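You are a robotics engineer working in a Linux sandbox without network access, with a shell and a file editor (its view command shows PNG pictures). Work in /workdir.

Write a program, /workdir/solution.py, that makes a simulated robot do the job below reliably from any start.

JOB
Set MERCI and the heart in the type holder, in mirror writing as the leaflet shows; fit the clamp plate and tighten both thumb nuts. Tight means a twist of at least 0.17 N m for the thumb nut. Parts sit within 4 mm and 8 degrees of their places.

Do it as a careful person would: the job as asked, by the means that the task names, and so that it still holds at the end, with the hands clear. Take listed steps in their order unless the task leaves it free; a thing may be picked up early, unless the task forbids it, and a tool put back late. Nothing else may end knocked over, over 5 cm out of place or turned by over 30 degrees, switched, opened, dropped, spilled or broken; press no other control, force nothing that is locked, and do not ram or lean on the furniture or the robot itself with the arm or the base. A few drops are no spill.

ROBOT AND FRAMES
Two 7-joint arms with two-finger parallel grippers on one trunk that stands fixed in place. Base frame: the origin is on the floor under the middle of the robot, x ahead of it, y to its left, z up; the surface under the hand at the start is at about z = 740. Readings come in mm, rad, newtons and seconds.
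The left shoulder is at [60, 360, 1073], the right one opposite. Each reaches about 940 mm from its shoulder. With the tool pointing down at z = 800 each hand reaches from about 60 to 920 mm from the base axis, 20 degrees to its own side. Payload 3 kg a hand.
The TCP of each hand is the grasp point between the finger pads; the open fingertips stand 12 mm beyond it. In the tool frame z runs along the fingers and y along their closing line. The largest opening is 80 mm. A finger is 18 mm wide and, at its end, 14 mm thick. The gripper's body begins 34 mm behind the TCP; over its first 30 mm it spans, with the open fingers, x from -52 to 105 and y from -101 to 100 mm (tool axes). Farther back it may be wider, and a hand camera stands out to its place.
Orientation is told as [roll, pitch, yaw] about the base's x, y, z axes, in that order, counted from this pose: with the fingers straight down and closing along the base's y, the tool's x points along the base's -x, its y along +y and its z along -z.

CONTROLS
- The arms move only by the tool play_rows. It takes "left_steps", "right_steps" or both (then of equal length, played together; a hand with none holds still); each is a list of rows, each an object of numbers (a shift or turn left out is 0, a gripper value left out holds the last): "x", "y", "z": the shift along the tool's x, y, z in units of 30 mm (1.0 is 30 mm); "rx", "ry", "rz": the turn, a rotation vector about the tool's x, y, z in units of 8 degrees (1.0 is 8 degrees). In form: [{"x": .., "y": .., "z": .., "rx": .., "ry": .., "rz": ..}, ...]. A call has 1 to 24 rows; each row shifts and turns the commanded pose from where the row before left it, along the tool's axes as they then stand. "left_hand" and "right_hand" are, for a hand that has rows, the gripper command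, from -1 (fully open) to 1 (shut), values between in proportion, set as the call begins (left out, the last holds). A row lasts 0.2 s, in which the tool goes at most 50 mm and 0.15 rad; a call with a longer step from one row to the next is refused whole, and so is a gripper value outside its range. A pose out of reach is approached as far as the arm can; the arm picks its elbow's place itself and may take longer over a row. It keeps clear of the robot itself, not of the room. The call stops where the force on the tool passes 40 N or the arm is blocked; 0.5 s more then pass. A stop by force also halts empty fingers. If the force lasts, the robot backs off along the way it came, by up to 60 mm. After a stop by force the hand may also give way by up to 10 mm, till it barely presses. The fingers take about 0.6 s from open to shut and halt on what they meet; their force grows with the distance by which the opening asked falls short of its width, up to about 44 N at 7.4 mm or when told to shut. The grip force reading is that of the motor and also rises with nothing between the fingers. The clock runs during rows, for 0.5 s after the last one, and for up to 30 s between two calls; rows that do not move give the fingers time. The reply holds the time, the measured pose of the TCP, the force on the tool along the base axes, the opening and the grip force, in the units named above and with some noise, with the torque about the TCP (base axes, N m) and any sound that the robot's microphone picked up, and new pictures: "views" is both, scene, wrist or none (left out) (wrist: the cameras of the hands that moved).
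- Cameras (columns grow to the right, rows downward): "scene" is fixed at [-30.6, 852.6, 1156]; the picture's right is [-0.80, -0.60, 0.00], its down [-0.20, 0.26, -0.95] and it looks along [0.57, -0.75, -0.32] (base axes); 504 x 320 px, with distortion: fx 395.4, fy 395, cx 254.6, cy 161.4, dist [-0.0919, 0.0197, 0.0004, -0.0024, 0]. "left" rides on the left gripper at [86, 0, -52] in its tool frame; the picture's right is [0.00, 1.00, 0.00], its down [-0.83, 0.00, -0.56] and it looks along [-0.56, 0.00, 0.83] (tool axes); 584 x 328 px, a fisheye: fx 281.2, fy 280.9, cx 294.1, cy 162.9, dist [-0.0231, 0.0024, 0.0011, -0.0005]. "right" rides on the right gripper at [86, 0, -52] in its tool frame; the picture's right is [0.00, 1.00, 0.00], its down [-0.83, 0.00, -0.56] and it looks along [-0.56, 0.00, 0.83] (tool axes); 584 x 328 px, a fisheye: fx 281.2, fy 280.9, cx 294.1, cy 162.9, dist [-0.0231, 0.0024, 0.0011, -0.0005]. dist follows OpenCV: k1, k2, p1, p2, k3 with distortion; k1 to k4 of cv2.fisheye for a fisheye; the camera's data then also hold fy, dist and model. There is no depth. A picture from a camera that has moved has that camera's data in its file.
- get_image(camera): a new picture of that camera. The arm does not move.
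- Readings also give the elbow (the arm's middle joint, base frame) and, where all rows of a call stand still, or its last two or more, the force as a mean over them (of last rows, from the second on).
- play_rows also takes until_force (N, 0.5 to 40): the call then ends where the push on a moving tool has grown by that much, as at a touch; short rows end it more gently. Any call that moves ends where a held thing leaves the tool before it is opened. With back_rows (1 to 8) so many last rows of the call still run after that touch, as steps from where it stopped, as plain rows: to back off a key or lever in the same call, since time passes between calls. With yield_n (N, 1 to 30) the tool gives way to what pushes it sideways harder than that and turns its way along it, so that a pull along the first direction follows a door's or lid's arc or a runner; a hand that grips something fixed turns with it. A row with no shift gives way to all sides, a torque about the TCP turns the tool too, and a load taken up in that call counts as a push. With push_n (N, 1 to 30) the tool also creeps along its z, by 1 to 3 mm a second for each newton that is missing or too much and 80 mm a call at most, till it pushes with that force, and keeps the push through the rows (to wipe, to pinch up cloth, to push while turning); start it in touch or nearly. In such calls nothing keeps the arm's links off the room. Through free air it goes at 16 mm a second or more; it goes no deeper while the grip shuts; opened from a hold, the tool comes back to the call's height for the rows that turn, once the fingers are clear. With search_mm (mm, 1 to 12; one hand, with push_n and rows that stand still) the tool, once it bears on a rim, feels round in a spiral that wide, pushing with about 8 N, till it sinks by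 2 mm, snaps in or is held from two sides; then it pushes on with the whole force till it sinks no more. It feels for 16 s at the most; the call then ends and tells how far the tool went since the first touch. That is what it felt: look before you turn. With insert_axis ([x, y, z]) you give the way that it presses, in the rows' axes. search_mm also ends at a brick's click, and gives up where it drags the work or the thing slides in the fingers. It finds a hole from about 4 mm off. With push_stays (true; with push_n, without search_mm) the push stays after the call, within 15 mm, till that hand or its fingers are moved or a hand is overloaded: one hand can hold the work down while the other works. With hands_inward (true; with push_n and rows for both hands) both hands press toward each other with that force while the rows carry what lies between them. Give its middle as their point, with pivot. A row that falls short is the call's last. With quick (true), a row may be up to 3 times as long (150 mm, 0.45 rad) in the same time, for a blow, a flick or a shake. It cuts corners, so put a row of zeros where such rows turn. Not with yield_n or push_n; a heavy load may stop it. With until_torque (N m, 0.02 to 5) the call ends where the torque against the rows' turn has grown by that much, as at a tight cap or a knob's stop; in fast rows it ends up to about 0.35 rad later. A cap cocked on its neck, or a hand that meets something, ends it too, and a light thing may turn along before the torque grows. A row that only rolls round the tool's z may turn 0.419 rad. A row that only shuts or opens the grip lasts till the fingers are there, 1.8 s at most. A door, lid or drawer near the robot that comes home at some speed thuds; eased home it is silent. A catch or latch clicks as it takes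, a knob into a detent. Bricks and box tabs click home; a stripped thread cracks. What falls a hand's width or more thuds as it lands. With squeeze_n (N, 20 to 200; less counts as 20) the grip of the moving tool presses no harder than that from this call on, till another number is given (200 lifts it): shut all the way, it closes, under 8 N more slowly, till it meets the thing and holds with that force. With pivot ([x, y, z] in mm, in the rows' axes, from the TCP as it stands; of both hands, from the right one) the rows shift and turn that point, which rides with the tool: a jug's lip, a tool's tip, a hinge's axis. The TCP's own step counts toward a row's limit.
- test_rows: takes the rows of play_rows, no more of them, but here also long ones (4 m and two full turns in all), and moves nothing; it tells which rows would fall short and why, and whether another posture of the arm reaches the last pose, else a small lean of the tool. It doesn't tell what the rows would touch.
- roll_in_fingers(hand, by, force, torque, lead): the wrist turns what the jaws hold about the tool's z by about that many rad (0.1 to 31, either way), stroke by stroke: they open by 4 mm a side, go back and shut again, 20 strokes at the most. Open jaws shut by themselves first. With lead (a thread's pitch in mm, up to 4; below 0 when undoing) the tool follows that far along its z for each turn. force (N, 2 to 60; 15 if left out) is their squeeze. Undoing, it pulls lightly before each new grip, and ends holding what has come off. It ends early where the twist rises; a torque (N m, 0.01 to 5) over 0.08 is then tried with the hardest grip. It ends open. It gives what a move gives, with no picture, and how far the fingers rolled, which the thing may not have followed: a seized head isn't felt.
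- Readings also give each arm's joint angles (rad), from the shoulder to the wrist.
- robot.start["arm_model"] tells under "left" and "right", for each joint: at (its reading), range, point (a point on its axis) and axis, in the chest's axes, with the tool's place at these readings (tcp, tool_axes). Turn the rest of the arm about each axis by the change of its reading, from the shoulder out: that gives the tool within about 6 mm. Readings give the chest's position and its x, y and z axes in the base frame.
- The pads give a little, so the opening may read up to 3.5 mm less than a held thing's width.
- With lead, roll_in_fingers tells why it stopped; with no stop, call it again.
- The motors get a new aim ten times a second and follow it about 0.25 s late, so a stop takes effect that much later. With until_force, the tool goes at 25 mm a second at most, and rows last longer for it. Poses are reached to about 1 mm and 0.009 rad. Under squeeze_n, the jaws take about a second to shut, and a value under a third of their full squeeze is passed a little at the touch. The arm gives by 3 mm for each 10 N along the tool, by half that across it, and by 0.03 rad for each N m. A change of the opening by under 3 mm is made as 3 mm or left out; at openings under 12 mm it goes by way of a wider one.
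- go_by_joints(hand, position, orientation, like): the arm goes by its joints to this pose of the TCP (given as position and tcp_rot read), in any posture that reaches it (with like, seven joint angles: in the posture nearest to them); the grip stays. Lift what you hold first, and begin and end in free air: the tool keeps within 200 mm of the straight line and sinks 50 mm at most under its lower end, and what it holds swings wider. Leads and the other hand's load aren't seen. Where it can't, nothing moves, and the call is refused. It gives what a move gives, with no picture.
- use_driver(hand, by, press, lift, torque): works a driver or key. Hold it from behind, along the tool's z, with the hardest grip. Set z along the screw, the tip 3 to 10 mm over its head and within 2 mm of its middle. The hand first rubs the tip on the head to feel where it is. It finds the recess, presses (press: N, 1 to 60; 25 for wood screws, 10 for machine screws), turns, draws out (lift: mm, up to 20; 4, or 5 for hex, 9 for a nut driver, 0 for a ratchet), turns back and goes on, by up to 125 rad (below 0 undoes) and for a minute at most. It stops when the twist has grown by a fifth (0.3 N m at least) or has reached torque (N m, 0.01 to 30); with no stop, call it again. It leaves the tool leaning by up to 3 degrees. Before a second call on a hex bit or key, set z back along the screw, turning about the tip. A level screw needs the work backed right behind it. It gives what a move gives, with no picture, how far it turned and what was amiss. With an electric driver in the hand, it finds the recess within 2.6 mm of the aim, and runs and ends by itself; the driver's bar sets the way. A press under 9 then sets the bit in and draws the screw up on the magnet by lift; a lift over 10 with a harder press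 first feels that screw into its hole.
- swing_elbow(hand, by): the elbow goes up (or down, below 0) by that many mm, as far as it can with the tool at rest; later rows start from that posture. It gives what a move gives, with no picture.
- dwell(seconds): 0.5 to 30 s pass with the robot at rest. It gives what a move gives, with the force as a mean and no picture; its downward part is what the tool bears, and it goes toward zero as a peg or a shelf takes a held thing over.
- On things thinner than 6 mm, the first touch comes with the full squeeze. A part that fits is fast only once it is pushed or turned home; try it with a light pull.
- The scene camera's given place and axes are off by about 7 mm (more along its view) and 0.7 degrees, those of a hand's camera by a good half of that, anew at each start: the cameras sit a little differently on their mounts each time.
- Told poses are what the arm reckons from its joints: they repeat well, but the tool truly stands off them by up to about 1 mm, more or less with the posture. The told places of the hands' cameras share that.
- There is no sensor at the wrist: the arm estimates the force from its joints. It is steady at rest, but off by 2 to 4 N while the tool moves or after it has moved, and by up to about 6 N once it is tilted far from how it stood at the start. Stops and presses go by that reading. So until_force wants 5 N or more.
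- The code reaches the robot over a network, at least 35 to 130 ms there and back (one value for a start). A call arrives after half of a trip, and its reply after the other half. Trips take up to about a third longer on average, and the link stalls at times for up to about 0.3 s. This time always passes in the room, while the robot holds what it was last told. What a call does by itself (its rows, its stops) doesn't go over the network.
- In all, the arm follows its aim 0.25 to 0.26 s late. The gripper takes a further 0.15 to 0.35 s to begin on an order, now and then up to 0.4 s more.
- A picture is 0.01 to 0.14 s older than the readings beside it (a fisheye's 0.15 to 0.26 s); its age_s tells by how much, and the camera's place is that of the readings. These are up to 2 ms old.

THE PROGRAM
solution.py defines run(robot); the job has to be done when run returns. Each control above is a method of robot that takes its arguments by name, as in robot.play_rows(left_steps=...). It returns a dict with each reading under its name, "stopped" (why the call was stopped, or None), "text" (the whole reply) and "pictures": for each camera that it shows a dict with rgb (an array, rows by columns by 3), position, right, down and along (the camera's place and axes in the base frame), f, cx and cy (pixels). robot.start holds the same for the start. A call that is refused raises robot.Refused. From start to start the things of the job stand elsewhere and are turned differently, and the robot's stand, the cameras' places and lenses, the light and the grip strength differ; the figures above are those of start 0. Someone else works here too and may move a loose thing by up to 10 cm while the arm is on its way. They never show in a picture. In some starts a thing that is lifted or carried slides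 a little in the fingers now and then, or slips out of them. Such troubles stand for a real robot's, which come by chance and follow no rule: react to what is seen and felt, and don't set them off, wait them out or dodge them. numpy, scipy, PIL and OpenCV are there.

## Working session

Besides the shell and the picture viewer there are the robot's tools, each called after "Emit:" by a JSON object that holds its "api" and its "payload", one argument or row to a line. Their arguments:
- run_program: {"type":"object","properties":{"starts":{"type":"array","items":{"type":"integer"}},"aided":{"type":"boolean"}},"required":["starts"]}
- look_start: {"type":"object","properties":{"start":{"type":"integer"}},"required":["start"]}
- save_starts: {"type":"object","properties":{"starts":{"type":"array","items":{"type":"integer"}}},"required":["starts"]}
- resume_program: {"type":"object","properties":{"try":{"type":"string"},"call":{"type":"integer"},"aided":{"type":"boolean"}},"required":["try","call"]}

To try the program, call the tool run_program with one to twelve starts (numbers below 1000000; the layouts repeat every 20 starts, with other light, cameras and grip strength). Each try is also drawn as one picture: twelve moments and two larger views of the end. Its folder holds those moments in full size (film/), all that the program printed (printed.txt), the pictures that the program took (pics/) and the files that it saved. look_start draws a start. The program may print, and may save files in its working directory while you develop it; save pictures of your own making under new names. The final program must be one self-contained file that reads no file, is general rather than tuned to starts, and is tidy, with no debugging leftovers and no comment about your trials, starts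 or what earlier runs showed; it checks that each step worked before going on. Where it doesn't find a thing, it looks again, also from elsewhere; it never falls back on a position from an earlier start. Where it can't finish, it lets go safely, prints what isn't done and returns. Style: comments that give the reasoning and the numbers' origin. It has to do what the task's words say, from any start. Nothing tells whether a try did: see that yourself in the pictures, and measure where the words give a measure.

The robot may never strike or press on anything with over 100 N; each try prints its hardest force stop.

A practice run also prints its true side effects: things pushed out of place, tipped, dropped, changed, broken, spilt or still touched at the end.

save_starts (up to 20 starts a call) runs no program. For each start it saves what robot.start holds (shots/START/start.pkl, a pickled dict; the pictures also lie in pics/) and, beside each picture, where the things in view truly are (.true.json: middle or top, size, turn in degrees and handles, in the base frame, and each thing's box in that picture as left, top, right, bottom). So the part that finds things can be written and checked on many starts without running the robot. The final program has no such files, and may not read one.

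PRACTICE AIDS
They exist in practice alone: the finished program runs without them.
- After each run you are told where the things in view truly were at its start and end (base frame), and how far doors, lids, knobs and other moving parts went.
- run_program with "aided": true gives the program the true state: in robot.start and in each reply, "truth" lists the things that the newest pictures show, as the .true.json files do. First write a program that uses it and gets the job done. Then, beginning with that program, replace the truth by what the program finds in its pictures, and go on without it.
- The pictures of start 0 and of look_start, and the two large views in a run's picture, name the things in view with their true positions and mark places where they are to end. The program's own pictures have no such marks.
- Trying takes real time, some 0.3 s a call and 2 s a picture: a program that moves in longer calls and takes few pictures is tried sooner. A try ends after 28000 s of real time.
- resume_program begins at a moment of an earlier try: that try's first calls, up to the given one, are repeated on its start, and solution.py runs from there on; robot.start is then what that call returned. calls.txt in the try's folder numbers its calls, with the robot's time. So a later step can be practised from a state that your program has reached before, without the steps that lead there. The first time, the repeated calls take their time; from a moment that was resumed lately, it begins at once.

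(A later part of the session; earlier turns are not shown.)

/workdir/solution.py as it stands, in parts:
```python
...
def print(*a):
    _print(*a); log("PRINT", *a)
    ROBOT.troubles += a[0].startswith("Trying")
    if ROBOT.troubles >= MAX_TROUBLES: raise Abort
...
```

```bash
cd /workdir; grep -n "did not go in" runs/050_start147/log.txt runs/050_start147/printed.txt; awk '/STEP set the stamp R/{c++} c>=1 && c<=3' runs/050_start147/log.txt | cut -c1-190 | head -70
```

```text
runs/050_start147/log.txt:75: 239   472 PRINT Trying to set the stamp R: the R did not go in.
runs/050_start147/printed.txt:2:Trying to set the stamp R: the R did not go in.
 144   294 STEP set the stamp R
 144   294 plan R {'fine': True} right [479.9 -120.6 765.8 -98.0 10.0 0.0] [266.8 -77.2 777.7 94.5 10.0 0.0] [-5.5 0.0 25.8]
 147   301 last look R True 0.86 0.96 0.86 [0.7 -0.7 -0.0 0.0 0.0 -2.5]
 150   307 grip 17.80 18.00 [0.0 -0.7 0.5 -0.2 -0.1 -0.0]
 151   308    stopped: play_rows stopped in row 4 (right hand): the held thing left the tool; the commanded pose is now the measured one
 151   308 miss stopped in row 4 (right hand): the held thing left the tool; the commanded pose is now the measured one [0.8 -0.1 -7.1 -0.2 -0.1 -0.0] [480.5 -119.9 815.3 -100.4 10.0 0.0] [3
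 151   308 PRINT Trying to set the stamp R: the right arm was stopped in row 4 (right hand): the held thing left the tool; the commanded pose is now the measured one.
 185   354 find holder 0.87 0.80 [266.6 -78.4 740.0] -85.65
 185   354 in place M 0.00 0.90 [-0.0 -0.4 -0.0 0.0 -0.0 0.0]
 185   354 in place E 0.00 0.90 [-0.2 0.4 0.0 -0.0 -0.0 -0.8]
 185   354 in place R 0.00 0.11 [-8.1 1.5 0.0 -0.0 -0.0 -4.1]
 197   384 examine [484.0 -95.0 750.0] R True 0.87 0.85 0.91 [486.2 -93.0 747.0] 79.22 90.00
 197   384 STEP set the stamp R
 197   384 plan R {'cramped': False} left [487.7 -82.6 756.0 -98.3 -30.0 0.0] [367.1 12.5 766.7 -30.0 50.0 0.0] [-9.0 0.0 24.2]
 202   400 last look R True 0.87 0.87 0.90 [0.0 0.2 -0.0 0.0 0.0 0.0]
 205   406 grip 17.40 18.00 [0.9 0.2 -0.7 0.3 0.0 -0.3]
 207   408 hold R 0.98 [-0.2 0.0 0.0 -0.0 -0.0 0.0] 17.40
 209   412 swing left [367.3 12.5 816.8 -30.0 50.0 0.1] [133.8 73.9 1213.0] [247.0 179.9 1270.9]
 210   414 hold R 0.96 [0.5 -0.0 0.0 -0.0 0.0 0.0] 17.40
 218   427 examine [361.0 16.0 754.8] R True 0.82 0.89 0.91 [363.9 15.6 753.8] 149.31 0.00
 218   427 plan R {'fine': True} right [368.6 12.8 765.8 -30.7 10.0 0.0] [266.5 -76.9 777.7 94.3 10.0 -0.0] [-5.5 0.0 25.8]
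 220   434 unwind left [340.1 670.2 1119.8 20.0 0.0 -0.1] [-12.7 -4.6 3.8 23.8 1.8 12.0 -6.4]
 224   442 last look R True 0.86 0.96 0.84 [-0.7 -0.4 -0.0 0.0 0.0 -1.6]
 227   448 grip 17.80 18.00 [0.5 0.5 -0.7 0.0 -0.0 -0.0]
 229   450 hold R 0.91 [-0.7 -0.1 0.0 0.0 -0.0 -0.0] 17.80
 231   455 hold R 0.55 [1.4 -0.0 0.0 0.0 -0.0 -0.0] 17.40
 231   455 holder 0.77 [0.2 0.5 -0.0 -0.0 0.0 -0.0]
 234   461 press R 6 29.00 0.42 [-1.3 0.3 9.9] [0.5 -1.5 0.0]
 236   464 press R 6 7.50 3.52 [-0.9 0.3 3.5] [1.4 -0.3 0.3]
 237   465 press R 10 7.50 3.42 [-1.0 0.3 3.4] [-0.6 -0.5 1.7]
 238   471    stopped: play_rows stopped in row 3 (right hand): it sank and bears again, or is held from two sides; the commanded pose is now the measured one
 238   471 search stopped in row 3 (right hand): it sank and bears again, or is held from two sides; the commanded pose is now the measured one ['chest position: [0.1, 0.3, 1072.9]']
 239   472 press R 6 7.50 2.82 [-3.3 0.6 2.9] [0.6 -1.1 -0.1]
 239   472 PRINT Trying to set the stamp R: the R did not go in.
 279   535 find holder 0.67 0.84 [268.4 -78.0 740.0] -85.59
 279   535 in place M 0.00 0.87 [-0.6 -0.5 -0.0 0.0 0.0 0.0]
 279   535 in place E 0.00 0.89 [-0.8 0.1 -0.0 -0.0 0.0 -1.6]
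 279   535 in place R 0.00 0.09 [-12.4 0.5 0.0 -0.0 0.0 -3.3]
 283   544 examine [361.0 13.0 750.0] R True 0.73 0.84 0.84 [363.4 16.3 753.8] 148.01 0.00
 283   544 STEP set the stamp R
 283   544 plan R {'fine': True} left [366.3 14.5 766.8 -212.0 -0.0 -0.0] [268.4 -78.5 778.7 -85.6 -0.0 -0.0] [-3.5 0.0 26.8]
 285   552 unwind right [340.1 -670.1 1120.0 -20.0 -0.0 0.0] [-12.0 -4.6 3.2 23.8 1.5 11.9 -6.2]
 290   563 last look R True 0.84 0.91 0.90 [1.0 0.6 -0.0 0.0 0.0 0.0]
 293   568 grip 17.80 18.00 [1.3 -0.1 0.4 0.1 0.1 0.1]
 295   571 hold R 0.82 [-0.3 -0.0 0.0 0.0 -0.0 -0.0] 17.80
 297   576 hold R 0.85 [1.5 -0.1 0.0 0.0 -0.0 -0.0] 17.40
 297   576 holder 0.94 [1.0 -1.1 -0.0 0.0 -0.0 1.2]
 300   582 press R 6 29.00 -0.06 [0.3 0.8 9.4] [-0.7 -1.3 0.2]
 302   585 press R 6 7.50 0.94 [0.6 0.3 0.9] [-0.6 -1.4 0.4]
 306   590 holder 0.90 [1.5 -0.3 -0.0 -0.0 0.0 -0.4]
 306   590 in place R 0.00 0.96 [-0.4 0.4 0.0 -0.0 0.0 -0.8]
 306   590 STEP set the stamp C
 306   590 plan C {'fine': True} right [465.5 50.5 767.3 -73.3 10.0 0.0] [266.1 -63.1 779.2 95.1 10.0 0.0] [-5.0 0.0 27.2]
 309   597 swing left [339.3 670.2 1119.7 20.0 0.0 -0.0] [-122.9 554.0 1262.0] [21.5 317.5 1394.4]
 313   606 last look C True 0.85 0.93 0.90 [-1.0 -1.8 -0.0 0.0 0.0 -4.1]
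 316   611 grip 17.80 18.00 [0.7 0.3 -0.2 -0.3 0.0 -0.1]
 318   613 hold C 0.90 [-0.3 -0.1 0.0 0.0 0.0 -0.0] 17.80
 320   619 hold C 0.89 [0.1 -0.1 0.0 0.0 0.0 -0.0] 17.80
 320   619 holder 0.89 [0.7 1.1 -0.0 0.0 0.0 -0.4]
 323   625 press C 6 29.00 -0.68 [-1.2 0.2 8.8] [0.1 -0.6 1.4]
 325   628 press C 6 7.50 -0.18 [-0.8 -0.1 -0.2] [0.3 -1.2 1.5]
 329   634 holder 0.92 [1.7 0.4 -0.0 -0.0 -0.0 -0.1]
 329   634 in place C 0.00 0.67 [-0.7 0.4 -0.0 0.0 -0.0 0.0]
 329   634 STEP set the stamp I
 329   634 plan I {'cramped': False} left [456.4 308.7 757.0 14.2 50.0 -0.0] [426.8 -142.0 771.8 -120.0 -40.0 0.0] [11.5 -0.0 31.8]
 332   641 unwind right [339.5 -669.7 1120.5 -20.0 -0.0 -0.1] [-17.6 -6.5 7.7 23.7 4.5 12.9 -8.8]
 335   648 last look I True 0.95 0.00 0.65 [0.0 -0.2 0.9 0.0 0.0 0.0]
 338   654 grip 17.00 18.00 [-2.0 0.1 0.1 0.0 -0.1 -0.1]
 340   656 hold I 0.64 [-0.2 0.0 0.0 -0.0 -0.0 -0.0] 17.00
 342   662 swing left [426.6 -141.9 819.8 -120.1 -40.0 0.1] [364.0 346.0 1190.0] [224.9 180.1 1289.8]
```

```bash
cd /workdir; head -40 runs/050_start118/log.txt | cut -c1-170
```

```text
  34    44 find holder 0.82 0.81 [494.1 2.4 740.0] -86.47
  34    44 in place M 0.00 0.35 [-0.3 -4.0 -0.0 0.0 0.0 -3.3]
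  38    57 plate 0.94 [451.0 -200.0 754.0] [451.1 -201.1 756.5] 0.00
  42    65 examine [406.0 -17.0 750.0] A False 0.35 0.09 0.42 [404.8 36.6 759.8] 18.08 0.00
  46    74 examine [403.0 37.0 750.0] I True 0.73 0.78 0.89 [402.4 41.6 753.8] -14.33 0.00
  50    81 examine [592.0 145.0 750.0] M True 0.78 0.88 0.88 [590.5 146.8 753.8] 95.08 0.00
  54    88 examine [571.0 -158.0 750.0] nut True 0.90 0.97 0.99 [572.4 -157.8 745.5] 33.27 0.00
  58    96 examine [535.0 184.0 750.0] R True 0.76 0.84 0.88 [535.4 185.0 753.8] -150.68 0.00
  65   116 examine [385.0 175.0 750.0] E True 0.79 0.88 0.93 [388.5 179.0 753.8] 125.00 0.00
  67   120 swing left [538.9 268.5 811.6 -120.0 30.0 -0.0] [129.0 83.1 1232.0] [238.0 312.3 1342.8]
  70   125 examine [559.0 301.0 750.0] L True 0.73 0.83 0.84 [555.7 302.0 759.8] -90.36 0.00
  74   133 examine [496.0 355.0 750.0] A True 0.79 0.80 0.93 [493.9 354.5 759.8] -90.09 0.00
  78   143 examine [367.0 349.0 750.0] C True 0.79 0.80 0.94 [370.7 346.6 753.8] -139.03 0.00
  87   164 examine [487.0 448.0 750.0] heart True 0.75 0.79 0.92 [487.6 448.2 757.5] -169.93 21.70
  89   172 swing left [339.9 670.2 1120.4 20.0 0.0 0.0] [-105.8 492.9 1320.9] [21.8 317.5 1394.7]
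  98   192 examine [532.0 -479.0 750.0] nut False 0.49 0.38 0.23 [530.9 -480.2 751.5] 56.40 0.00
 103   206 examine [481.0 -590.0 750.0] heart False 0.63 0.40 0.14 [486.2 -584.3 760.4] 171.89 45.92
 105   211 unwind right [339.9 -669.8 1120.0 -20.0 0.0 -0.0] [15.9 5.4 -25.2 23.8 3.2 12.4 -7.6]
 110   224 examine [487.0 631.0 750.0] nut False 0.59 0.65 0.27 [485.5 624.1 758.8] -14.46 52.27
 112   229 swing left [340.0 670.0 1120.1 20.0 0.0 -0.1] [-97.1 471.9 1336.2] [21.8 317.5 1394.7]
 117   240 examine [535.0 -650.0 750.0] heart False 0.52 0.00 0.16 [536.6 -640.5 751.1] 54.24 98.05
 119   245 swing right [340.0 -670.1 1120.0 -20.1 0.0 0.0] [-89.0 -455.1 1348.2] [21.7 -317.6 1394.6]
 125   259 examine [571.0 673.0 750.0] heart False 0.56 0.54 0.18 [589.9 681.2 766.1] 103.65 66.04
 131   276 examine [619.0 676.0 750.0] E False 0.38 0.33 0.45 [620.3 671.2 755.0] 91.90 7.29
 131   276 PRINT Trying to set the stamp M: not all stamps and nuts were found.
 164   317 find holder 0.80 1.02 [493.8 2.1 740.0] -86.31
 164   317 in place M 0.00 0.30 [-15.8 -4.0 0.0 0.0 0.0 -0.0]
 168   325 examine [349.0 7.0 750.0] nut True 0.90 0.91 0.97 [347.9 6.8 745.5] 48.83 0.00
 168   325 STEP set the stamp M
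 168   325 plan M {'fine': True} left [590.6 145.3 769.8 95.1 10.0 0.0] [495.7 -28.8 781.7 -86.3 10.0 0.0] [-1.5 0.0 29.8]
 170   332 swing right [340.2 -669.9 1120.1 -20.0 0.0 -0.0] [-118.9 -579.9 1236.1] [21.7 -317.7 1394.6]
 174   340 last look M True 0.87 0.86 0.95 [-0.2 -0.2 0.0 0.0 0.0 0.0]
 177   345 grip 17.40 18.00 [0.7 -0.0 -0.1 -0.2 0.2 -0.2]
 179   347 hold M 0.95 [-0.0 0.1 0.0 -0.0 -0.0 0.0] 17.40
 182   354 hold M 0.96 [0.0 0.1 0.0 -0.0 -0.0 -0.0] 17.40
 182   354 holder 0.90 [-0.4 -0.7 -0.0 -0.0 -0.0 0.0]
 185   359 press M 6 29.00 0.74 [1.0 0.3 10.2] [0.0 1.2 -1.8]
 187   362 press M 6 7.50 -0.06 [0.8 0.7 -0.1] [-0.9 -0.8 -0.5]
 191   368 holder 0.93 [-0.2 -0.4 -0.0 0.0 0.0 -0.1]
 191   368 in place M 0.00 0.97 [-0.2 0.3 -0.0 0.0 0.0 0.0]
```

```bash
cd /workdir; cat build.sh; ./build.sh final; python3 dev/lint.py; grep -n "log(\|keep(\|open(\|truth\|pickle\|import " solution.py; python3 -c "import solution; print('ok')"; awk 'length>120' solution.py | wc -l; rm -rf /tmp/src_final1; cp -r src /tmp/src_final1; cp solution.py /tmp/solution_final1.py; sed -n 1,60p solution.py
```

```text
#!/bin/bash
# build.sh [final]: concatenates the sources; the final build leaves the logging lines out
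cd /workdir
if [ "$1" = final ]; then cat src/[0-9]*.py | grep -v -E '^\s*(log|keep)\(' > solution.py
else cat src/[0-9]*.py src/debug.py "$@" > solution.py; fi
python3 -m py_compile solution.py && wc -l solution.py
2213 solution.py
unused: ['run']
undefined: set()
7:import copy
8:import itertools
9:from collections import Counter
10:from contextlib import suppress
11:from functools import cache, cached_property, lru_cache, partial
13:import cv2
14:import numpy as np
15:from scipy.optimize import least_squares
16:from scipy.spatial.transform import Rotation
211:        green = (red < -0.08) & (blue > -0.45) & (blue < 0.1) & (light > np.log(60))
218:        red, green, blue = cv2.split(np.log(cv2.GaussianBlur(self.rgb.astype(np.float32), (0, 0), 0.7) + 10))
ok
0
"""Set MERCI and the heart in the type holder, fit the clamp plate and tighten both thumb nuts.

The hand cameras survey the table from above and then look at each thing from near, where its known shape
is fitted to the pictures. Every part is looked at again before it is gripped, in the fingers and in its
seat. After any trouble the table is surveyed anew, and the work goes on from what is found there.
"""
import copy
import itertools
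from collections import Counter
from contextlib import suppress
from functools import cache, cached_property, lru_cache, partial

import cv2
import numpy as np
from scipy.optimize import least_squares
from scipy.spatial.transform import Rotation

# Lengths are in mm and angles in degrees, unless a name or a comment says otherwise.
TABLE = 740.0
UP = np.array([0.0, 0.0, 1.0])


class Trouble(Exception):
    """A step did not work out; the caller may look again and retry."""


class Stalled(Trouble):
    """An arm has come to a joint's stop or too near the robot itself, without touching anything."""


class OutOfSight(Trouble):
    """No hand's camera can get near a place."""


# A fit may also break down on a picture that shows nothing of what was expected.
FAULTS = (Trouble, ValueError, cv2.error)


# ----------------------------------------------------------------------------- frames and boxes

def frame(position=(0, 0, 0), yaw=0.0, pitch=0.0, roll=0.0):
    """4 x 4 pose: turned about x, then y, then z, then shifted."""
    pose = np.eye(4)
    pose[:3, :3] = Rotation.from_euler("xyz", [roll, pitch, yaw], degrees=True).as_matrix()
    pose[:3, 3] = position
    return pose


def nudge(step):
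    """The small motion given by a shift and a rotation vector (rad)."""
    pose = np.eye(4)
    pose[:3, :3] = cv2.Rodrigues(np.array(step[3:6], float))[0]
    pose[:3, 3] = step[:3]
    return pose


def inverse(pose):
    back = np.eye(4)
    back[:3, :3] = pose[:3, :3].T
    back[:3, 3] = -pose[:3, 3] @ pose[:3, :3]
```

Emit:
{"api": "run_program", "payload": {
  "starts": [121,122,123,124,125,126,128]
}}

```text
start 121: the program ran to its end; ended at 1919 s after 749 calls; force stops 0; side effects: none; picture: runs/051_start121/film.png
truly, at the start (base frame, mm): type holder middle [544.0, -11.0, 757.0], turned 10.0 degrees; heart stamp middle [465.0, 426.0, 754.0], turned -38.0 degrees; letter i stamp middle [383.0, 284.0, 754.0], turned -177.0 degrees; letter c stamp middle [352.0, 106.0, 754.0], turned 37.0 degrees; letter r stamp middle [714.0, 151.0, 754.0], turned -150.0 degrees; letter e stamp middle [400.0, 152.0, 754.0], turned -31.0 degrees; letter m stamp middle [687.0, 282.0, 754.0], turned 74.0 degrees; clamp plate middle [595.0, -258.0, 756.0], turned -77.0 degrees; thumb nut middle [408.0, -134.0, 746.0], turned -173.0 degrees; thumb nut middle [408.0, -244.0, 746.0], turned -163.0 degrees; leaflet middle [785.0, -104.0, 873.0], turned -82.0 degrees; clamp rest middle [566.0, -265.0, 747.0], turned -77.0 degrees; letter a stamp middle [474.0, 261.0, 760.0], turned -90.0 degrees; letter l stamp middle [536.0, 209.0, 760.0], turned -90.0 degrees; type board middle [505.0, 235.0, 743.0], turned -90.0 degrees; small flower middle [418.0, 543.0, 758.0], turned -56.0 degrees
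truly, at the end (base frame, mm): type holder middle [541.0, -13.0, 757.0], turned 9.0 degrees; heart stamp middle [514.0, -69.0, 766.0], turned 9.0 degrees; letter i stamp middle [529.0, -66.0, 766.0], turned -171.0 degrees; letter c stamp middle [543.0, -64.0, 766.0], turned 9.0 degrees; letter r stamp middle [557.0, -62.0, 766.0], turned 9.0 degrees; letter e stamp middle [570.0, -60.0, 766.0], turned 9.0 degrees; letter m stamp middle [586.0, -57.0, 766.0], turned 9.0 degrees; clamp plate middle [549.0, -62.0, 762.0], turned 9.0 degrees; thumb nut middle [482.0, -74.0, 770.0], turned -152.0 degrees; thumb nut middle [617.0, -52.0, 770.0], turned 74.0 degrees; small flower middle [417.0, 675.0, 758.0], turned -90.0 degrees; small flower middle [417.0, 609.0, 758.0], turned -73.0 degrees; new bead middle [478.0, -691.0, 757.0], turned -90.0 degrees; end knob middle [478.0, -637.0, 755.0], turned -90.0 degrees; small flower middle [484.0, 642.0, 758.0], turned -39.0 degrees; small flower middle [418.0, 543.0, 758.0], turned -56.0 degrees
Trying to tighten thumb nut 1: a nut did not become tight.
Trying to put thumb nut 2 on its stud: the nut has slid in the fingers.
Done: the type is set and clamped.

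start 122: the program ran to its end; ended at 1965 s after 764 calls; force stops 0; side effects: none; picture: runs/051_start122/film.png
truly, at the start (base frame, mm): type holder middle [589.0, -143.0, 757.0], turned -173.0 degrees; heart stamp middle [467.0, 122.0, 754.0], turned -144.0 degrees; letter i stamp middle [649.0, 94.0, 760.0], turned 76.0 degrees; letter c stamp middle [658.0, 11.0, 760.0], turned -149.0 degrees; letter r stamp middle [498.0, 52.0, 754.0], turned 101.0 degrees; letter e stamp middle [719.0, 6.0, 754.0], turned 48.0 degrees; letter m stamp middle [594.0, 264.0, 754.0], turned 9.0 degrees; clamp plate middle [596.0, -409.0, 756.0], turned -73.0 degrees; thumb nut middle [743.0, -392.0, 746.0], turned 124.0 degrees; thumb nut middle [658.0, -272.0, 746.0], turned -179.0 degrees; letter a stamp middle [574.0, 111.0, 760.0], turned -90.0 degrees; letter l stamp middle [636.0, 59.0, 760.0], turned -90.0 degrees; type board middle [605.0, 85.0, 743.0], turned -90.0 degrees; clamp rest middle [568.0, -418.0, 747.0], turned -73.0 degrees; small flower middle [518.0, 393.0, 758.0], turned -56.0 degrees; small flower middle [584.0, 426.0, 758.0], turned -22.0 degrees
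truly, at the end (base frame, mm): type holder middle [589.0, -145.0, 757.0], turned -172.0 degrees; heart stamp middle [618.0, -91.0, 766.0], turned -172.0 degrees; letter i stamp middle [602.0, -93.0, 766.0], turned 8.0 degrees; letter c stamp middle [589.0, -95.0, 766.0], turned -172.0 degrees; letter r stamp middle [575.0, -97.0, 766.0], turned -172.0 degrees; letter e stamp middle [561.0, -99.0, 766.0], turned -172.0 degrees; letter m stamp middle [546.0, -101.0, 766.0], turned -172.0 degrees; clamp plate middle [583.0, -96.0, 762.0], turned 8.0 degrees; thumb nut middle [515.0, -105.0, 770.0], turned -2.0 degrees; thumb nut middle [650.0, -86.0, 770.0], turned -180.0 degrees; small flower middle [517.0, 525.0, 758.0], turned -90.0 degrees; small bead middle [578.0, -679.0, 754.0], turned -90.0 degrees; small bead middle [578.0, -733.0, 754.0], turned -90.0 degrees
Trying to set the stamp E: the left arm was stopped in row 4 (left hand): the held thing left the tool; the commanded pose is now the measured one.
Trying to set the stamp E: the left arm was stopped in row 4 (left hand): the held thing left the tool; the commanded pose is now the measured one.
Done: the type is set and clamped.

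start 123: the program ran to its end; ended at 1765 s after 695 calls; force stops 0; side effects: none; picture: runs/051_start123/film.png
truly, at the start (base frame, mm): type holder middle [477.0, -137.0, 757.0], turned -95.0 degrees; heart stamp middle [259.0, 64.0, 754.0], turned 110.0 degrees; letter i stamp middle [492.0, 74.0, 754.0], turned 69.0 degrees; letter c stamp middle [498.0, 34.0, 754.0], turned 109.0 degrees; letter r stamp middle [420.0, 146.0, 760.0], turned 124.0 degrees; letter e stamp middle [414.0, 263.0, 754.0], turned 143.0 degrees; letter m stamp middle [525.0, 153.0, 754.0], turned 59.0 degrees; clamp plate middle [443.0, -375.0, 756.0], turned -62.0 degrees; thumb nut middle [353.0, -39.0, 746.0], turned 102.0 degrees; thumb nut middle [289.0, -84.0, 746.0], turned -166.0 degrees; leaflet middle [688.0, -85.0, 873.0], turned -94.0 degrees; twine reel middle [810.0, 250.0, 770.0], turned -20.0 degrees; letter l stamp middle [423.0, 84.0, 760.0], turned -90.0 degrees; letter a stamp middle [360.0, 135.0, 760.0], turned -90.0 degrees; type board middle [391.0, 110.0, 743.0], turned -90.0 degrees; twine reel middle [820.0, 370.0, 770.0], turned -60.0 degrees
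truly, at the end (base frame, mm): type holder middle [475.0, -141.0, 757.0], turned -95.0 degrees; heart stamp middle [428.0, -100.0, 766.0], turned -95.0 degrees; letter i stamp middle [427.0, -116.0, 766.0], turned 85.0 degrees; letter c stamp middle [426.0, -130.0, 766.0], turned -95.0 degrees; letter r stamp middle [424.0, -144.0, 766.0], turned -95.0 degrees; letter e stamp middle [424.0, -158.0, 766.0], turned -95.0 degrees; letter m stamp middle [422.0, -173.0, 766.0], turned -95.0 degrees; clamp plate middle [426.0, -135.0, 762.0], turned 85.0 degrees; thumb nut middle [431.0, -68.0, 770.0], turned 81.0 degrees; thumb nut middle [419.0, -204.0, 770.0], turned 78.0 degrees; small bead middle [378.0, -683.0, 754.0], turned -90.0 degrees; small bead middle [378.0, -629.0, 754.0], turned -90.0 degrees; end knob middle [378.0, -737.0, 755.0], turned -90.0 degrees; small flower middle [317.0, 575.0, 758.0], turned -90.0 degrees; small bead middle [432.0, -683.0, 754.0], turned -90.0 degrees; cracked bead middle [432.0, -737.0, 757.0], turned -90.0 degrees
Trying to set the stamp E: the fingers did not get down to the E.
Trying to tighten thumb nut 2: a nut did not become tight.
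Done: the type is set and clamped.

start 124: the program ran to its end; ended at 1460 s after 549 calls; force stops 0; side effects: none; picture: runs/051_start124/film.png
truly, at the start (base frame, mm): type holder middle [463.0, 32.0, 757.0], turned -92.0 degrees; heart stamp middle [563.0, 159.0, 754.0], turned -125.0 degrees; letter i stamp middle [338.0, 53.0, 754.0], turned -115.0 degrees; letter c stamp middle [325.0, 255.0, 754.0], turned 89.0 degrees; letter r stamp middle [319.0, 191.0, 754.0], turned 171.0 degrees; letter e stamp middle [340.0, 10.0, 754.0], turned 136.0 degrees; letter m stamp middle [357.0, 432.0, 754.0], turned -18.0 degrees; clamp plate middle [386.0, -217.0, 756.0], turned -92.0 degrees; thumb nut middle [301.0, -133.0, 751.0], turned -47.0 degrees; thumb nut middle [495.0, -157.0, 746.0], turned -166.0 degrees; leaflet middle [752.0, -21.0, 873.0], turned -96.0 degrees; letter a stamp middle [424.0, 311.0, 760.0], turned -90.0 degrees; small flower middle [367.0, 593.0, 758.0], turned -56.0 degrees; letter l stamp middle [486.0, 259.0, 760.0], turned -90.0 degrees; small flower middle [434.0, 627.0, 758.0], turned -22.0 degrees; type board middle [455.0, 285.0, 743.0], turned -90.0 degrees
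truly, at the end (base frame, mm): type holder middle [466.0, 32.0, 757.0], turned -92.0 degrees; heart stamp middle [418.0, 70.0, 766.0], turned -92.0 degrees; letter i stamp middle [417.0, 54.0, 766.0], turned -92.0 degrees; letter c stamp middle [417.0, 40.0, 766.0], turned -92.0 degrees; letter r stamp middle [416.0, 26.0, 766.0], turned -92.0 degrees; letter e stamp middle [415.0, 12.0, 766.0], turned -92.0 degrees; letter m stamp middle [415.0, -3.0, 766.0], turned -92.0 degrees; clamp plate middle [417.0, 34.0, 762.0], turned -92.0 degrees; thumb nut middle [419.0, 102.0, 770.0], turned -52.0 degrees; thumb nut middle [413.0, -34.0, 770.0], turned 82.0 degrees; small flower middle [367.0, 659.0, 758.0], turned -73.0 degrees; small flower middle [367.0, 725.0, 758.0], turned -90.0 degrees; keychain bar middle [465.0, -770.0, 814.0], turned -90.0 degrees; small flower middle [367.0, 593.0, 758.0], turned -56.0 degrees; small flower middle [434.0, 692.0, 758.0], turned -39.0 degrees; new bead middle [428.0, -641.0, 757.0], turned -90.0 degrees
Done: the type is set and clamped.

start 125: the program ran to its end; ended at 1551 s after 571 calls; force stops 0; side effects: none; picture: runs/051_start125/film.png
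truly, at the start (base frame, mm): type holder middle [637.0, -139.0, 757.0], turned -3.0 degrees; heart stamp middle [603.0, 193.0, 760.0], turned -64.0 degrees; letter i stamp middle [618.0, 246.0, 754.0], turned 142.0 degrees; letter c stamp middle [790.0, 149.0, 754.0], turned 145.0 degrees; letter r stamp middle [511.0, -88.0, 754.0], turned 77.0 degrees; letter e stamp middle [654.0, 3.0, 757.0], turned -107.0 degrees; letter m stamp middle [480.0, 188.0, 754.0], turned -56.0 degrees; clamp plate middle [706.0, -389.0, 756.0], turned -105.0 degrees; thumb nut middle [544.0, -260.0, 746.0], turned 38.0 degrees; thumb nut middle [621.0, -449.0, 751.0], turned -80.0 degrees; letter l stamp middle [613.0, 62.0, 760.0], turned -91.0 degrees; letter a stamp middle [551.0, 115.0, 760.0], turned -91.0 degrees; type board middle [582.0, 88.0, 743.0], turned -91.0 degrees; clamp rest middle [677.0, -382.0, 747.0], turned -105.0 degrees; small flower middle [517.0, 393.0, 758.0], turned -56.0 degrees; small flower middle [584.0, 427.0, 758.0], turned -22.0 degrees
truly, at the end (base frame, mm): type holder middle [639.0, -142.0, 757.0], turned -3.0 degrees; heart stamp middle [601.0, -189.0, 766.0], turned -4.0 degrees; letter i stamp middle [617.0, -190.0, 766.0], turned 177.0 degrees; letter c stamp middle [630.0, -191.0, 766.0], turned -3.0 degrees; letter r stamp middle [645.0, -192.0, 766.0], turned -3.0 degrees; letter e stamp middle [658.0, -193.0, 766.0], turned -3.0 degrees; letter m stamp middle [674.0, -194.0, 766.0], turned -3.0 degrees; clamp plate middle [637.0, -191.0, 762.0], turned 176.0 degrees; thumb nut middle [568.0, -188.0, 770.0], turned 15.0 degrees; thumb nut middle [704.0, -196.0, 770.0], turned 166.0 degrees; small flower middle [517.0, 525.0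, 758.0], turned -90.0 degrees; small bead middle [578.0, -679.0, 754.0], turned -90.0 degrees; small bead middle [578.0, -733.0, 754.0], turned -90.0 degrees; end knob middle [578.0, -787.0, 755.0], turned -90.0 degrees
Done: the type is set and clamped.

start 126: the program ran to its end; ended at 1978 s after 829 calls; force stops 0; side effects: none; picture: runs/051_start126/film.png
truly, at the start (base frame, mm): type holder middle [412.0, -98.0, 757.0], turned -108.0 degrees; heart stamp middle [409.0, 118.0, 760.0], turned -112.0 degrees; letter i stamp middle [299.0, 159.0, 754.0], turned 60.0 degrees; letter c stamp middle [335.0, 89.0, 754.0], turned 18.0 degrees; letter r stamp middle [491.0, 227.0, 760.0], turned 101.0 degrees; letter e stamp middle [583.0, -11.0, 754.0], turned 120.0 degrees; letter m stamp middle [554.0, 299.0, 754.0], turned 119.0 degrees; clamp plate middle [513.0, -375.0, 756.0], turned -67.0 degrees; thumb nut middle [355.0, -280.0, 746.0], turned 128.0 degrees; thumb nut middle [562.0, -240.0, 746.0], turned 1.0 degrees; leaflet middle [740.0, -149.0, 873.0], turned -84.0 degrees; letter a stamp middle [424.0, 161.0, 760.0], turned -90.0 degrees; small flower middle [434.0, 477.0, 758.0], turned -22.0 degrees; letter l stamp middle [486.0, 109.0, 760.0], turned -90.0 degrees; type board middle [455.0, 135.0, 743.0], turned -90.0 degrees; small flower middle [368.0, 443.0, 758.0], turned -56.0 degrees
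truly, at the end (base frame, mm): type holder middle [413.0, -101.0, 757.0], turned -109.0 degrees; heart stamp middle [377.0, -51.0, 766.0], turned -109.0 degrees; letter i stamp middle [372.0, -66.0, 766.0], turned 71.0 degrees; letter c stamp middle [368.0, -79.0, 766.0], turned -109.0 degrees; letter r stamp middle [363.0, -93.0, 766.0], turned -109.0 degrees; letter e stamp middle [359.0, -105.0, 766.0], turned -109.0 degrees; letter m stamp middle [354.0, -120.0, 766.0], turned -109.0 degrees; clamp plate middle [367.0, -84.0, 762.0], turned -109.0 degrees; thumb nut middle [388.0, -20.0, 770.0], turned 104.0 degrees; thumb nut middle [344.0, -149.0, 770.0], turned -115.0 degrees; small flower middle [367.0, 575.0, 758.0], turned -90.0 degrees; small bead middle [428.0, -683.0, 754.0], turned -90.0 degrees; small bead middle [428.0, -629.0, 754.0], turned -90.0 degrees; end knob middle [428.0, -737.0, 755.0], turned -90.0 degrees; small bead middle [482.0, -683.0, 754.0], turned -90.0 degrees; new bead middle [428.0, -791.0, 757.0], turned -90.0 degrees
Trying to set the stamp M: not all stamps and nuts were found.
Trying to set the stamp E: the left arm was stopped in row 4 (left hand): the held thing left the tool; the commanded pose is now the measured one.
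Trying to set the stamp E: the left arm was stopped in row 4 (left hand): the held thing left the tool; the commanded pose is now the measured one.
Trying to set the stamp R: the R did not go in.
Done: the type is set and clamped.

start 128: the program ran to its end; ended at 1648 s after 647 calls; force stops 0; side effects: none; picture: runs/051_start128/film.png
truly, at the start (base frame, mm): type holder middle [486.0, -122.0, 757.0], turned 78.0 degrees; heart stamp middle [407.0, 131.0, 754.0], turned -68.0 degrees; letter i stamp middle [461.0, 128.0, 754.0], turned 86.0 degrees; letter c stamp middle [659.0, 61.0, 754.0], turned -33.0 degrees; letter r stamp middle [632.0, -44.0, 754.0], turned -152.0 degrees; letter e stamp middle [430.0, 181.0, 754.0], turned -5.0 degrees; letter m stamp middle [664.0, 122.0, 754.0], turned -103.0 degrees; clamp plate middle [650.0, -347.0, 756.0], turned -87.0 degrees; thumb nut middle [505.0, -297.0, 746.0], turned 173.0 degrees; thumb nut middle [572.0, -419.0, 751.0], turned 106.0 degrees; letter a stamp middle [524.0, 161.0, 760.0], turned -90.0 degrees; letter l stamp middle [586.0, 109.0, 760.0], turned -90.0 degrees; type board middle [555.0, 135.0, 743.0], turned -90.0 degrees; small flower middle [468.0, 443.0, 758.0], turned -56.0 degrees; clamp rest middle [620.0, -348.0, 747.0], turned -87.0 degrees; small flower middle [534.0, 476.0, 758.0], turned -22.0 degrees
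truly, at the end (base frame, mm): type holder middle [489.0, -120.0, 757.0], turned 78.0 degrees; heart stamp middle [530.0, -167.0, 766.0], turned 77.0 degrees; letter i stamp middle [533.0, -150.0, 766.0], turned 77.0 degrees; letter c stamp middle [536.0, -137.0, 766.0], turned 77.0 degrees; letter r stamp middle [539.0, -123.0, 766.0], turned 77.0 degrees; letter e stamp middle [542.0, -110.0, 766.0], turned 77.0 degrees; letter m stamp middle [546.0, -95.0, 766.0], turned 77.0 degrees; clamp plate middle [537.0, -132.0, 762.0], turned -103.0 degrees; thumb nut middle [552.0, -65.0, 770.0], turned 71.0 degrees; thumb nut middle [523.0, -198.0, 770.0], turned 88.0 degrees; small flower middle [467.0, 575.0, 758.0], turned -90.0 degrees; small bead middle [528.0, -683.0, 754.0], turned -90.0 degrees; small bead middle [528.0, -629.0, 754.0], turned -90.0 degrees; end knob middle [528.0, -737.0, 755.0], turned -90.0 degrees; small flower middle [467.0, 509.0, 758.0], turned -73.0 degrees; new bead middle [528.0, -791.0, 757.0], turned -90.0 degrees
Trying to set the stamp R: the right arm was stopped in row 7 (right hand): the held thing left the tool; the commanded pose is now the measured one.
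Done: the type is set and clamped.
```

```bash
cd /workdir; ls runs/051_start121 ; head -5 runs/051_start121/calls.txt | cut -c1-250; grep -c roll_in runs/051_start12*/calls.txt; grep -n roll_in runs/051_start121/calls.txt | head -5 | cut -c1-300
```

```text
calls.txt
film
film.png
pics
printed.txt
solution.py
1 1.3 s play_rows
2 1.4 s test_rows
3 4.1 s play_rows
4 5.3 s play_rows
5 5.4 s test_rows
runs/051_start121/calls.txt:106
runs/051_start122/calls.txt:103
runs/051_start123/calls.txt:101
runs/051_start124/calls.txt:87
runs/051_start125/calls.txt:86
runs/051_start126/calls.txt:86
runs/051_start128/calls.txt:88
298:298 542.7 s roll_in_fingers
301:301 553.5 s roll_in_fingers
304:304 564.1 s roll_in_fingers
307:307 574.7 s roll_in_fingers
310:310 585.3 s roll_in_fingers
```

```bash
cd /workdir; sed -n 60,129p src/debug.py; grep " roll " runs/050_start113/log.txt | cut -c1-140 | sed -n '1,52p'
```

```text
            if r.get("stopped") and "until_force" not in k: log("   stopped:", name, r["stopped"])
            for l in r['text'].split('\n'):
                if 'sound' in l or 'heard' in l: log('   SOUND', l)
            return r
        return g
_job_init = Job.__init__
def _jinit(self, robot):
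    global JOB
    JOB = self; _job_init(self, robot)
Job.__init__ = _jinit
class fake: place, count, mode = None, 0, 0
_oriented, _release = oriented, Job.release
def oriented(pose, views):
    pose = _oriented(pose, views)
    if fake.count < fake.mode and (fake.place is None or np.hypot(*(pose[:2, 3] - fake.place)) < 30):
        fake.place = pose[:2, 3]; log("FAKE FLIP"); return pose @ NUT_FLIP
    return pose
def _rel(self):
    plan = self.carrying
    if plan.part.kind == "nut" and apart(plan.goal, self.bench.holder) > 90: fake.place = plan.goal[:2, 3]; fake.count += 1
    _release(self)
Job.release = _rel
def nut_yaw(arm, way, want):
    if not want: return ""
    r = ROBOT.r.get_image(camera=arm.side); ROBOT.pics += 1; ROBOT.n += 1
    T = r.get("truth") or []
    nuts = [t["yaw"] for t in T if "nut" in t["name"] and np.hypot(*(np.array(t["centre"][:2]) - way[:2])) < 20]
    holder = [t["yaw"] for t in T if "holder" in t["name"]]
    return "NUT %s holder %s" % (nuts, holder)
_insert, overs = Job.insert, Counter()
def _ins(self, seat, entries):
    """practice only: drop a part over the holder"""
    plan = self.carrying; arm = plan.arm; kind = plan.part.kind if plan.part.kind in ("plate", "nut") else "stamp"
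    rate, most, off = OVER.get(kind, (0, 0, 0))
    if overs[kind] < most and ROBOT.rng.random() < rate:
        overs[kind] += 1
        x, y, yaw = ROBOT.rng.uniform(-1, 1, 3) * off
        way = lifted(waypoint(self.bench.holder @ frame((x, y, 0), yaw) @ seat @ plan.grip, plan.place[3]), arm.points, 8)
        arm.go(way, self.obstacles())
        arm.play([{}], **{arm.side + "_hand": 1 - (plan.width + 5) / 40})
        log("INJECTED DROP", plan.part.kind, "over", np.array([x, y, yaw]))
        arm.play([{}], **{arm.side + "_hand": 1})
        raise Trouble("injected drop")
    _insert(self, seat, entries)
Job.insert = _ins
_finish = Job.finish
RECHECK = False
def _fin(self):
    if RECHECK and len(self.tight) == 2:
        for name in NUTS:
            log("RECHECK", name); arm, way = self.straddle(name); log("before", nut_yaw(arm, way, True))
            for _ in range(3): self.stroke(arm, way, FIRM)
            arm.move([way]); arm.move([raised(way, 35)], 15.0)
    _finish(self)
Job.finish = _fin
_run, _print = run, print
def print(*a):
    _print(*a); log("PRINT", *a)
    ROBOT.troubles += a[0].startswith("Trying")
    if ROBOT.troubles >= MAX_TROUBLES: raise Abort
def run(robot):
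    global ROBOT
    ROBOT = Spy(robot)
    ROBOT.rng = np.random.default_rng([DROP_SEED, int(abs(robot.start["left_position"][0]) * 10), int(robot.start["pictures"]["left"]["f"] * 100)])
    fake.mode = int(ROBOT.rng.choice(FAKE))
    try: _run(ROBOT)
    except Abort: _print("ABORTED")
    finally:
        import resource; log("real time", time.time() - T0, "in calls", ROBOT.spent, "MB", resource.getrusage(resource.RUSAGE_SELF).ru_maxrss // 1000)
        pickle.dump(KEPT, open("kept.pkl", "wb"))
 367   623 roll 0.22 False [-0.1 -0.7 0.0 -31.0 -0.3 -0.1] 
 370   634 roll 0.22 False [0.3 0.3 -0.3 -30.8 0.1 0.1] 
 373   644 roll 0.22 False [0.2 0.0 -0.4 -31.2 0.1 -0.0] 
 376   655 roll 0.22 False [-0.3 -0.1 -0.4 -30.8 0.1 -0.1] 
 379   665 roll 0.22 False [-0.1 -0.1 -0.6 -31.0 -0.2 0.2] 
 382   676 roll 0.22 False [-0.3 0.1 -0.3 -31.0 -0.0 -0.2] 
 385   686 roll 0.22 False [-0.6 -0.3 -0.4 -31.1 0.1 0.3] 
 388   697 roll 0.22 False [-0.2 -0.1 0.4 -30.9 0.1 -0.1] 
 391   707 roll 0.22 False [-0.9 -0.7 -0.2 -31.2 0.1 0.1] 
 394   718 roll 0.22 False [-0.4 -0.3 0.1 -31.3 -0.2 -0.4] 
 397   728 roll 0.22 False [0.1 0.4 0.0 -30.9 -0.2 0.2] 
 400   739 roll 0.22 False [-0.5 -0.3 -0.3 -31.0 -0.0 -0.0] 
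 403   749 roll 0.22 False [-0.4 -0.4 -0.2 -31.2 -0.0 -0.1] 
 406   760 roll 0.22 False [-0.0 0.4 -0.1 -30.6 0.3 0.3] 
 409   770 roll 0.22 False [-0.8 -0.7 0.3 -30.8 0.1 -0.3] 
 418   788 roll 0.22 False [-0.1 -0.5 -0.2 -31.2 0.1 0.1] 
 421   799 roll 0.22 False [0.6 0.9 0.1 -30.8 -0.0 -0.1] 
 424   809 roll 0.22 False [-0.1 -0.2 -0.3 -31.1 -0.1 -0.1] 
 427   819 roll 0.22 False [-0.2 0.0 -0.3 -31.2 0.1 0.1] 
 430   830 roll 0.22 False [-0.7 -0.6 -0.7 -30.8 -0.0 -0.1] 
 433   840 roll 0.22 False [0.3 0.2 0.1 -30.9 0.1 0.1] 
 436   851 roll 0.22 False [-0.3 -0.2 0.4 -31.2 -0.1 -0.2] 
 439   861 roll 0.22 False [-0.1 -0.1 -1.1 -31.3 0.1 0.2] 
 442   872 roll 0.22 False [-0.3 0.0 -0.2 -30.8 -0.3 -0.1] 
 445   882 roll 0.22 False [-0.1 0.3 -0.3 -31.1 -0.0 -0.0] 
 448   892 roll 0.22 False [-0.4 -0.2 -0.1 -30.7 0.1 0.2] 
 451   903 roll 0.22 False [-0.0 0.0 -0.1 -31.0 -0.0 -0.1] 
 454   914 roll 0.22 False [0.3 -0.3 -0.6 -30.9 0.2 -0.1] 
 457   924 roll 0.22 False [0.3 -0.3 0.4 -31.4 -0.2 -0.0] 
 460   934 roll 0.22 False [0.2 -0.3 -0.7 -30.8 0.2 -0.0] 
 469   952 roll 0.22 False [-0.0 -0.1 0.4 -31.1 -0.0 0.3] 
 472   962 roll 0.22 False [-0.4 -0.2 -0.7 -30.7 -0.1 -0.4] 
 475   973 roll 0.22 False [-0.1 -0.5 0.2 -31.1 -0.0 -0.0] 
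 478   983 roll 0.22 False [0.6 0.5 0.5 -30.7 0.1 -0.0] 
 481   993 roll 0.22 False [0.2 0.4 -0.4 -31.0 -0.3 0.1] 
 484  1004 roll 0.22 False [0.1 -0.0 -0.3 -31.3 0.3 0.2] 
 488  1023 roll 0.22 True [-0.3 -0.2 -0.3 -6.3 -0.0 -0.0] NUT [160.0] holder [-86.0]
 492  1034 roll 0.34 False [0.2 0.2 -0.3 -31.1 -0.0 -0.0] NUT [147.0] holder [-86.0]
 496  1045 roll 0.34 False [0.3 0.4 -0.2 -30.8 -0.0 0.1] NUT [144.0] holder [-86.0]
 500  1056 roll 0.34 False [-0.3 -0.5 -0.1 -31.0 0.1 -0.1] NUT [142.0] holder [-86.0]
 504  1068 roll 0.34 False [-0.1 -0.0 -0.2 -31.0 -0.3 0.1] NUT [140.0] holder [-86.0]
 508  1080 roll 0.34 False [-0.3 -0.2 -0.3 -31.1 0.2 -0.1] NUT [138.0] holder [-86.0]
 512  1096 roll 0.22 True [-0.1 -0.7 -0.7 5.2 -0.0 -0.1] NUT [137.0] holder [-86.0]
 516  1112 roll 0.22 True [-0.2 -0.1 0.1 5.4 -0.0 -0.1] NUT [136.0] holder [-86.0]
 525  1130 roll 0.22 False [-0.5 -0.1 0.3 -31.0 0.1 -0.1] 
 528  1140 roll 0.22 False [-0.8 -0.5 0.2 -30.8 -0.3 0.2] 
 531  1151 roll 0.22 False [-0.5 0.3 0.2 -31.3 0.2 -0.1] 
 534  1162 roll 0.22 False [-1.2 -1.0 0.9 -31.0 0.1 0.1] 
 537  1172 roll 0.22 False [-0.4 0.1 0.1 -30.9 0.2 -0.1] 
 540  1182 roll 0.22 False [-0.2 0.3 0.1 -31.2 -0.3 -0.1] 
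 543  1193 roll 0.22 False [-0.9 -0.4 0.8 -30.8 -0.0 -0.0] 
 546  1203 roll 0.22 False [-1.0 -0.7 -0.9 -31.3 0.3 0.1] 
```

```bash
cd /workdir; python3 - <<'E'
import re
for s in (121,122,123):
    L=[l.split() for l in open('runs/051_start%d/calls.txt'%s)]
    L=[(int(l[0]),float(l[1]),l[3]) for l in L if len(l)>3 and l[0].isdigit()]
    out=[];last=None
    for i,(n,t,name) in enumerate(L):
        if name=='roll_in_fingers':
            if last and n-last>3: out.append('\n  [%d]'%n)
            elif not last: out.append('  [%d]'%n)
            out.append('%.0f'%(t-L[i-1][1])); last=n
    print(s,'\n',' '.join(out))
E
ls runs/051_start121/pics | grep png | tr '\n' ' '
```

```text
121 
   [298] 7 7 7 7 7 7 7 7 7 7 7 7 7 7 7 
  [349] 7 7 7 7 7 7 7 7 7 7 7 7 7 7 7 
  [400] 7 7 7 7 7 7 7 14 8 8 8 8 8 13 8 
  [451] 13 8 8 9 8 8 16 
  [563] 8 8 8 14 8 8 9 8 8 12 12 
  [605] 7 7 7 7 7 7 7 7 7 7 7 7 7 7 7 
  [656] 7 7 7 7 7 7 7 7 7 7 7 7 7 7 7 
  [707] 7 7 7 7 10 16 8 8 15 8 8 12 12
122 
   [410] 7 7 7 7 7 7 7 7 7 8 7 7 7 7 7 
  [461] 7 7 7 7 7 7 8 7 7 7 7 7 7 7 7 
  [512] 7 7 8 7 7 7 8 13 8 8 8 8 8 8 
  [560] 12 8 8 8 16 15 12 12 
  [590] 7 7 7 7 7 7 7 8 7 7 8 7 7 7 7 
  [641] 7 7 7 7 8 7 8 7 7 7 7 7 7 7 7 
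  [692] 7 7 7 8 16 14 15 8 8 8 8 16 
  [734] 16 12 8 16 8 8 15 12 12
123 
   [313] 7 7 7 7 7 7 7 7 7 7 7 7 7 7 7 
  [364] 7 7 7 7 7 7 7 7 7 7 7 7 7 7 7 
  [415] 8 8 7 7 7 7 15 8 8 9 8 8 12 12 
  [463] 7 7 7 7 7 7 7 7 7 7 7 7 7 7 7 
  [514] 7 7 7 7 7 7 7 7 7 7 7 7 7 7 7 
  [565] 7 7 7 8 15 10 8 8 8 8 8 
  [604] 12 8 8 8 8 8 8 
  [665] 8 16 9 8 8 8 9 12 12
000_left.png 000_right.png 000_scene.png 009_left.png 013_left.png 016_left.png 020_left.png 025_right.png 028_right.png 032_right.png 035_right.png 038_right.png 041_right.png 044_right.png 046_right.png 049_right.png 051_right.png 054_right.png 056_right.png 059_right.png 062_right.png 065_right.png 071_left.png 074_left.png 076_left.png 079_left.png 081_left.png 084_left.png 086_left.png 089_left.png 091_left.png 094_left.png 096_left.png 103_right.png 105_right.png 108_right.png 112_right.png 118_left.png 120_left.png 124_left.png 129_left.png 131_left.png 142_left.png 152_right.png 158_right.png 160_right.png 170_right.png 177_left.png 182_left.png 184_left.png 191_left.png 193_left.png 196_left.png 202_left.png 205_left.png 215_left.png 217_left.png 223_left.png 225_left.png 234_left.png 237_left.png 242_left.png 244_left.png 254_left.png 256_left.png 261_left.png 263_left.png 271_left.png 277_right.png 283_right.png 285_right.png 299_right.png 302_right.png 308_right.png 310_right.png 315_right.png 320_left.png 322_left.png 327_left.png 329_left.png 334_left.png 336_left.png 390_left.png 392_left.png 445_left.png 447_left.png 499_left.png 502_left.png 528_left.png 534_left.png 537_left.png 540_left.png 544_left.png 549_right.png 552_right.png 555_right.png 558_right.png 560_right.png 562_right.png 564_right.png 566_right.png 569_right.png 574_right.png 586_left.png 590_left.png 593_left.png 596_left.png 601_right.png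 604_right.png 607_right.png 610_right.png 612_right.png 614_right.png 617_right.png 656_right.png 661_left.png 712_left.png 714_left.png 765_left.png 767_left.png 812_left.png 
```

```bash
cd /workdir; sed -n 466,604p runs/051_start121/calls.txt | awk '{printf "%s:%s:%s ", $1,$2,substr($4,1,4)}'; echo; python3 - <<'E'
import cv2,numpy as np
names=['499_left','502_left','549_right','552_right','555_right','558_right','560_right','562_right','564_right','566_right','569_right','574_right']
T=[]
for n in names:
    im=cv2.imread('/workdir/runs/051_start121/pics/%s.png'%n); im=cv2.resize(im,None,fx=0.75,fy=0.75,interpolation=cv2.INTER_AREA); cv2.putText(im,n,(5,18),0,0.6,(0,0,255),2); T.append(im)
cv2.imwrite('/workdir/pics/m1.png',np.vstack([np.hstack(T[i:i+3]) for i in range(0,12,3)]))
E
```

```text
466:1116.7:roll 467:1117.7:play 468:1119.8:play 469:1135.3:roll 470:1136.2:play 471:1137.0:play 472:1138.4:play 473:1139.3:play 474:1139.5:test 475:1144.2:play 476:1145.8:play 477:1145.9:test 478:1147.9:play 479:1149.3:play 480:1149.4:test 481:1151.0:play 482:1152.2:play 483:1152.2:test 484:1154.6:play 485:1156.2:play 486:1156.3:test 487:1157.9:play 488:1158.0:test 489:1161.1:play 490:1162.5:play 491:1162.6:test 492:1164.5:play 493:1166.2:play 494:1166.2:test 495:1167.8:play 496:1169.2:play 497:1169.3:test 498:1171.7:play 499:1172.7:play 500:1172.8:test 501:1174.4:play 502:1175.8:test 503:1178.2:play 504:1178.6:test 505:1180.8:play 506:1183.8:test 507:1186.0:play 508:1186.4:test 509:1188.8:play 510:1192.7:play 511:1192.8:test 512:1194.6:play 513:1195.4:play 514:1198.0:play 515:1199.2:play 516:1200.2:play 517:1201.2:play 518:1202.0:play 519:1202.1:test 520:1203.0:play 521:1205.6:play 522:1206.8:play 523:1207.8:play 524:1207.9:test 525:1211.9:play 526:1212.7:play 527:1214.1:play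 528:1214.2:test 529:1216.8:play 530:1218.2:play 531:1218.2:test 532:1219.8:play 533:1221.2:play 534:1221.3:test 535:1223.7:play 536:1224.9:play 537:1225.0:test 538:1226.6:play 539:1226.7:test 540:1230.3:play 541:1232.0:play 542:1232.2:test 543:1234.7:play 544:1236.5:play 545:1236.6:test 546:1238.2:play 547:1239.4:play 548:1239.5:test 549:1241.7:play 550:1242.9:play 551:1243.0:test 552:1244.5:play 553:1246.0:test 554:1248.2:play 555:1248.7:test 556:1250.8:play 557:1255.0:play 558:1255.1:test 559:1256.7:play 560:1257.6:play 561:1260.2:play 562:1261.7:play 563:1270.1:roll 564:1271.4:play 565:1273.6:play 566:1282.0:roll 567:1283.3:play 568:1285.6:play 569:1294.0:roll 570:1295.3:play 571:1297.5:play 572:1311.7:roll 573:1312.7:play 574:1313.5:play 575:1321.9:roll 576:1323.0:play 577:1325.2:play 578:1333.7:roll 579:1334.6:play 580:1336.8:play 581:1345.5:roll 582:1346.5:play 583:1348.7:play 584:1357.1:roll 585:1358.1:play 586:1360.2:play 587:1368.7:roll 588:1369.8:play 589:1372.0:play 590:1383.9:roll 591:1385.1:play 592:1385.8:play 593:1397.7:roll 594:1398.7:play 595:1400.2:play 596:1401.6:play 597:1401.9:test 598:1406.1:play 599:1407.4:play 600:1407.6:test 601:1412.3:play 602:1413.3:play 603:1416.1:play 604:1417.6:play 
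```

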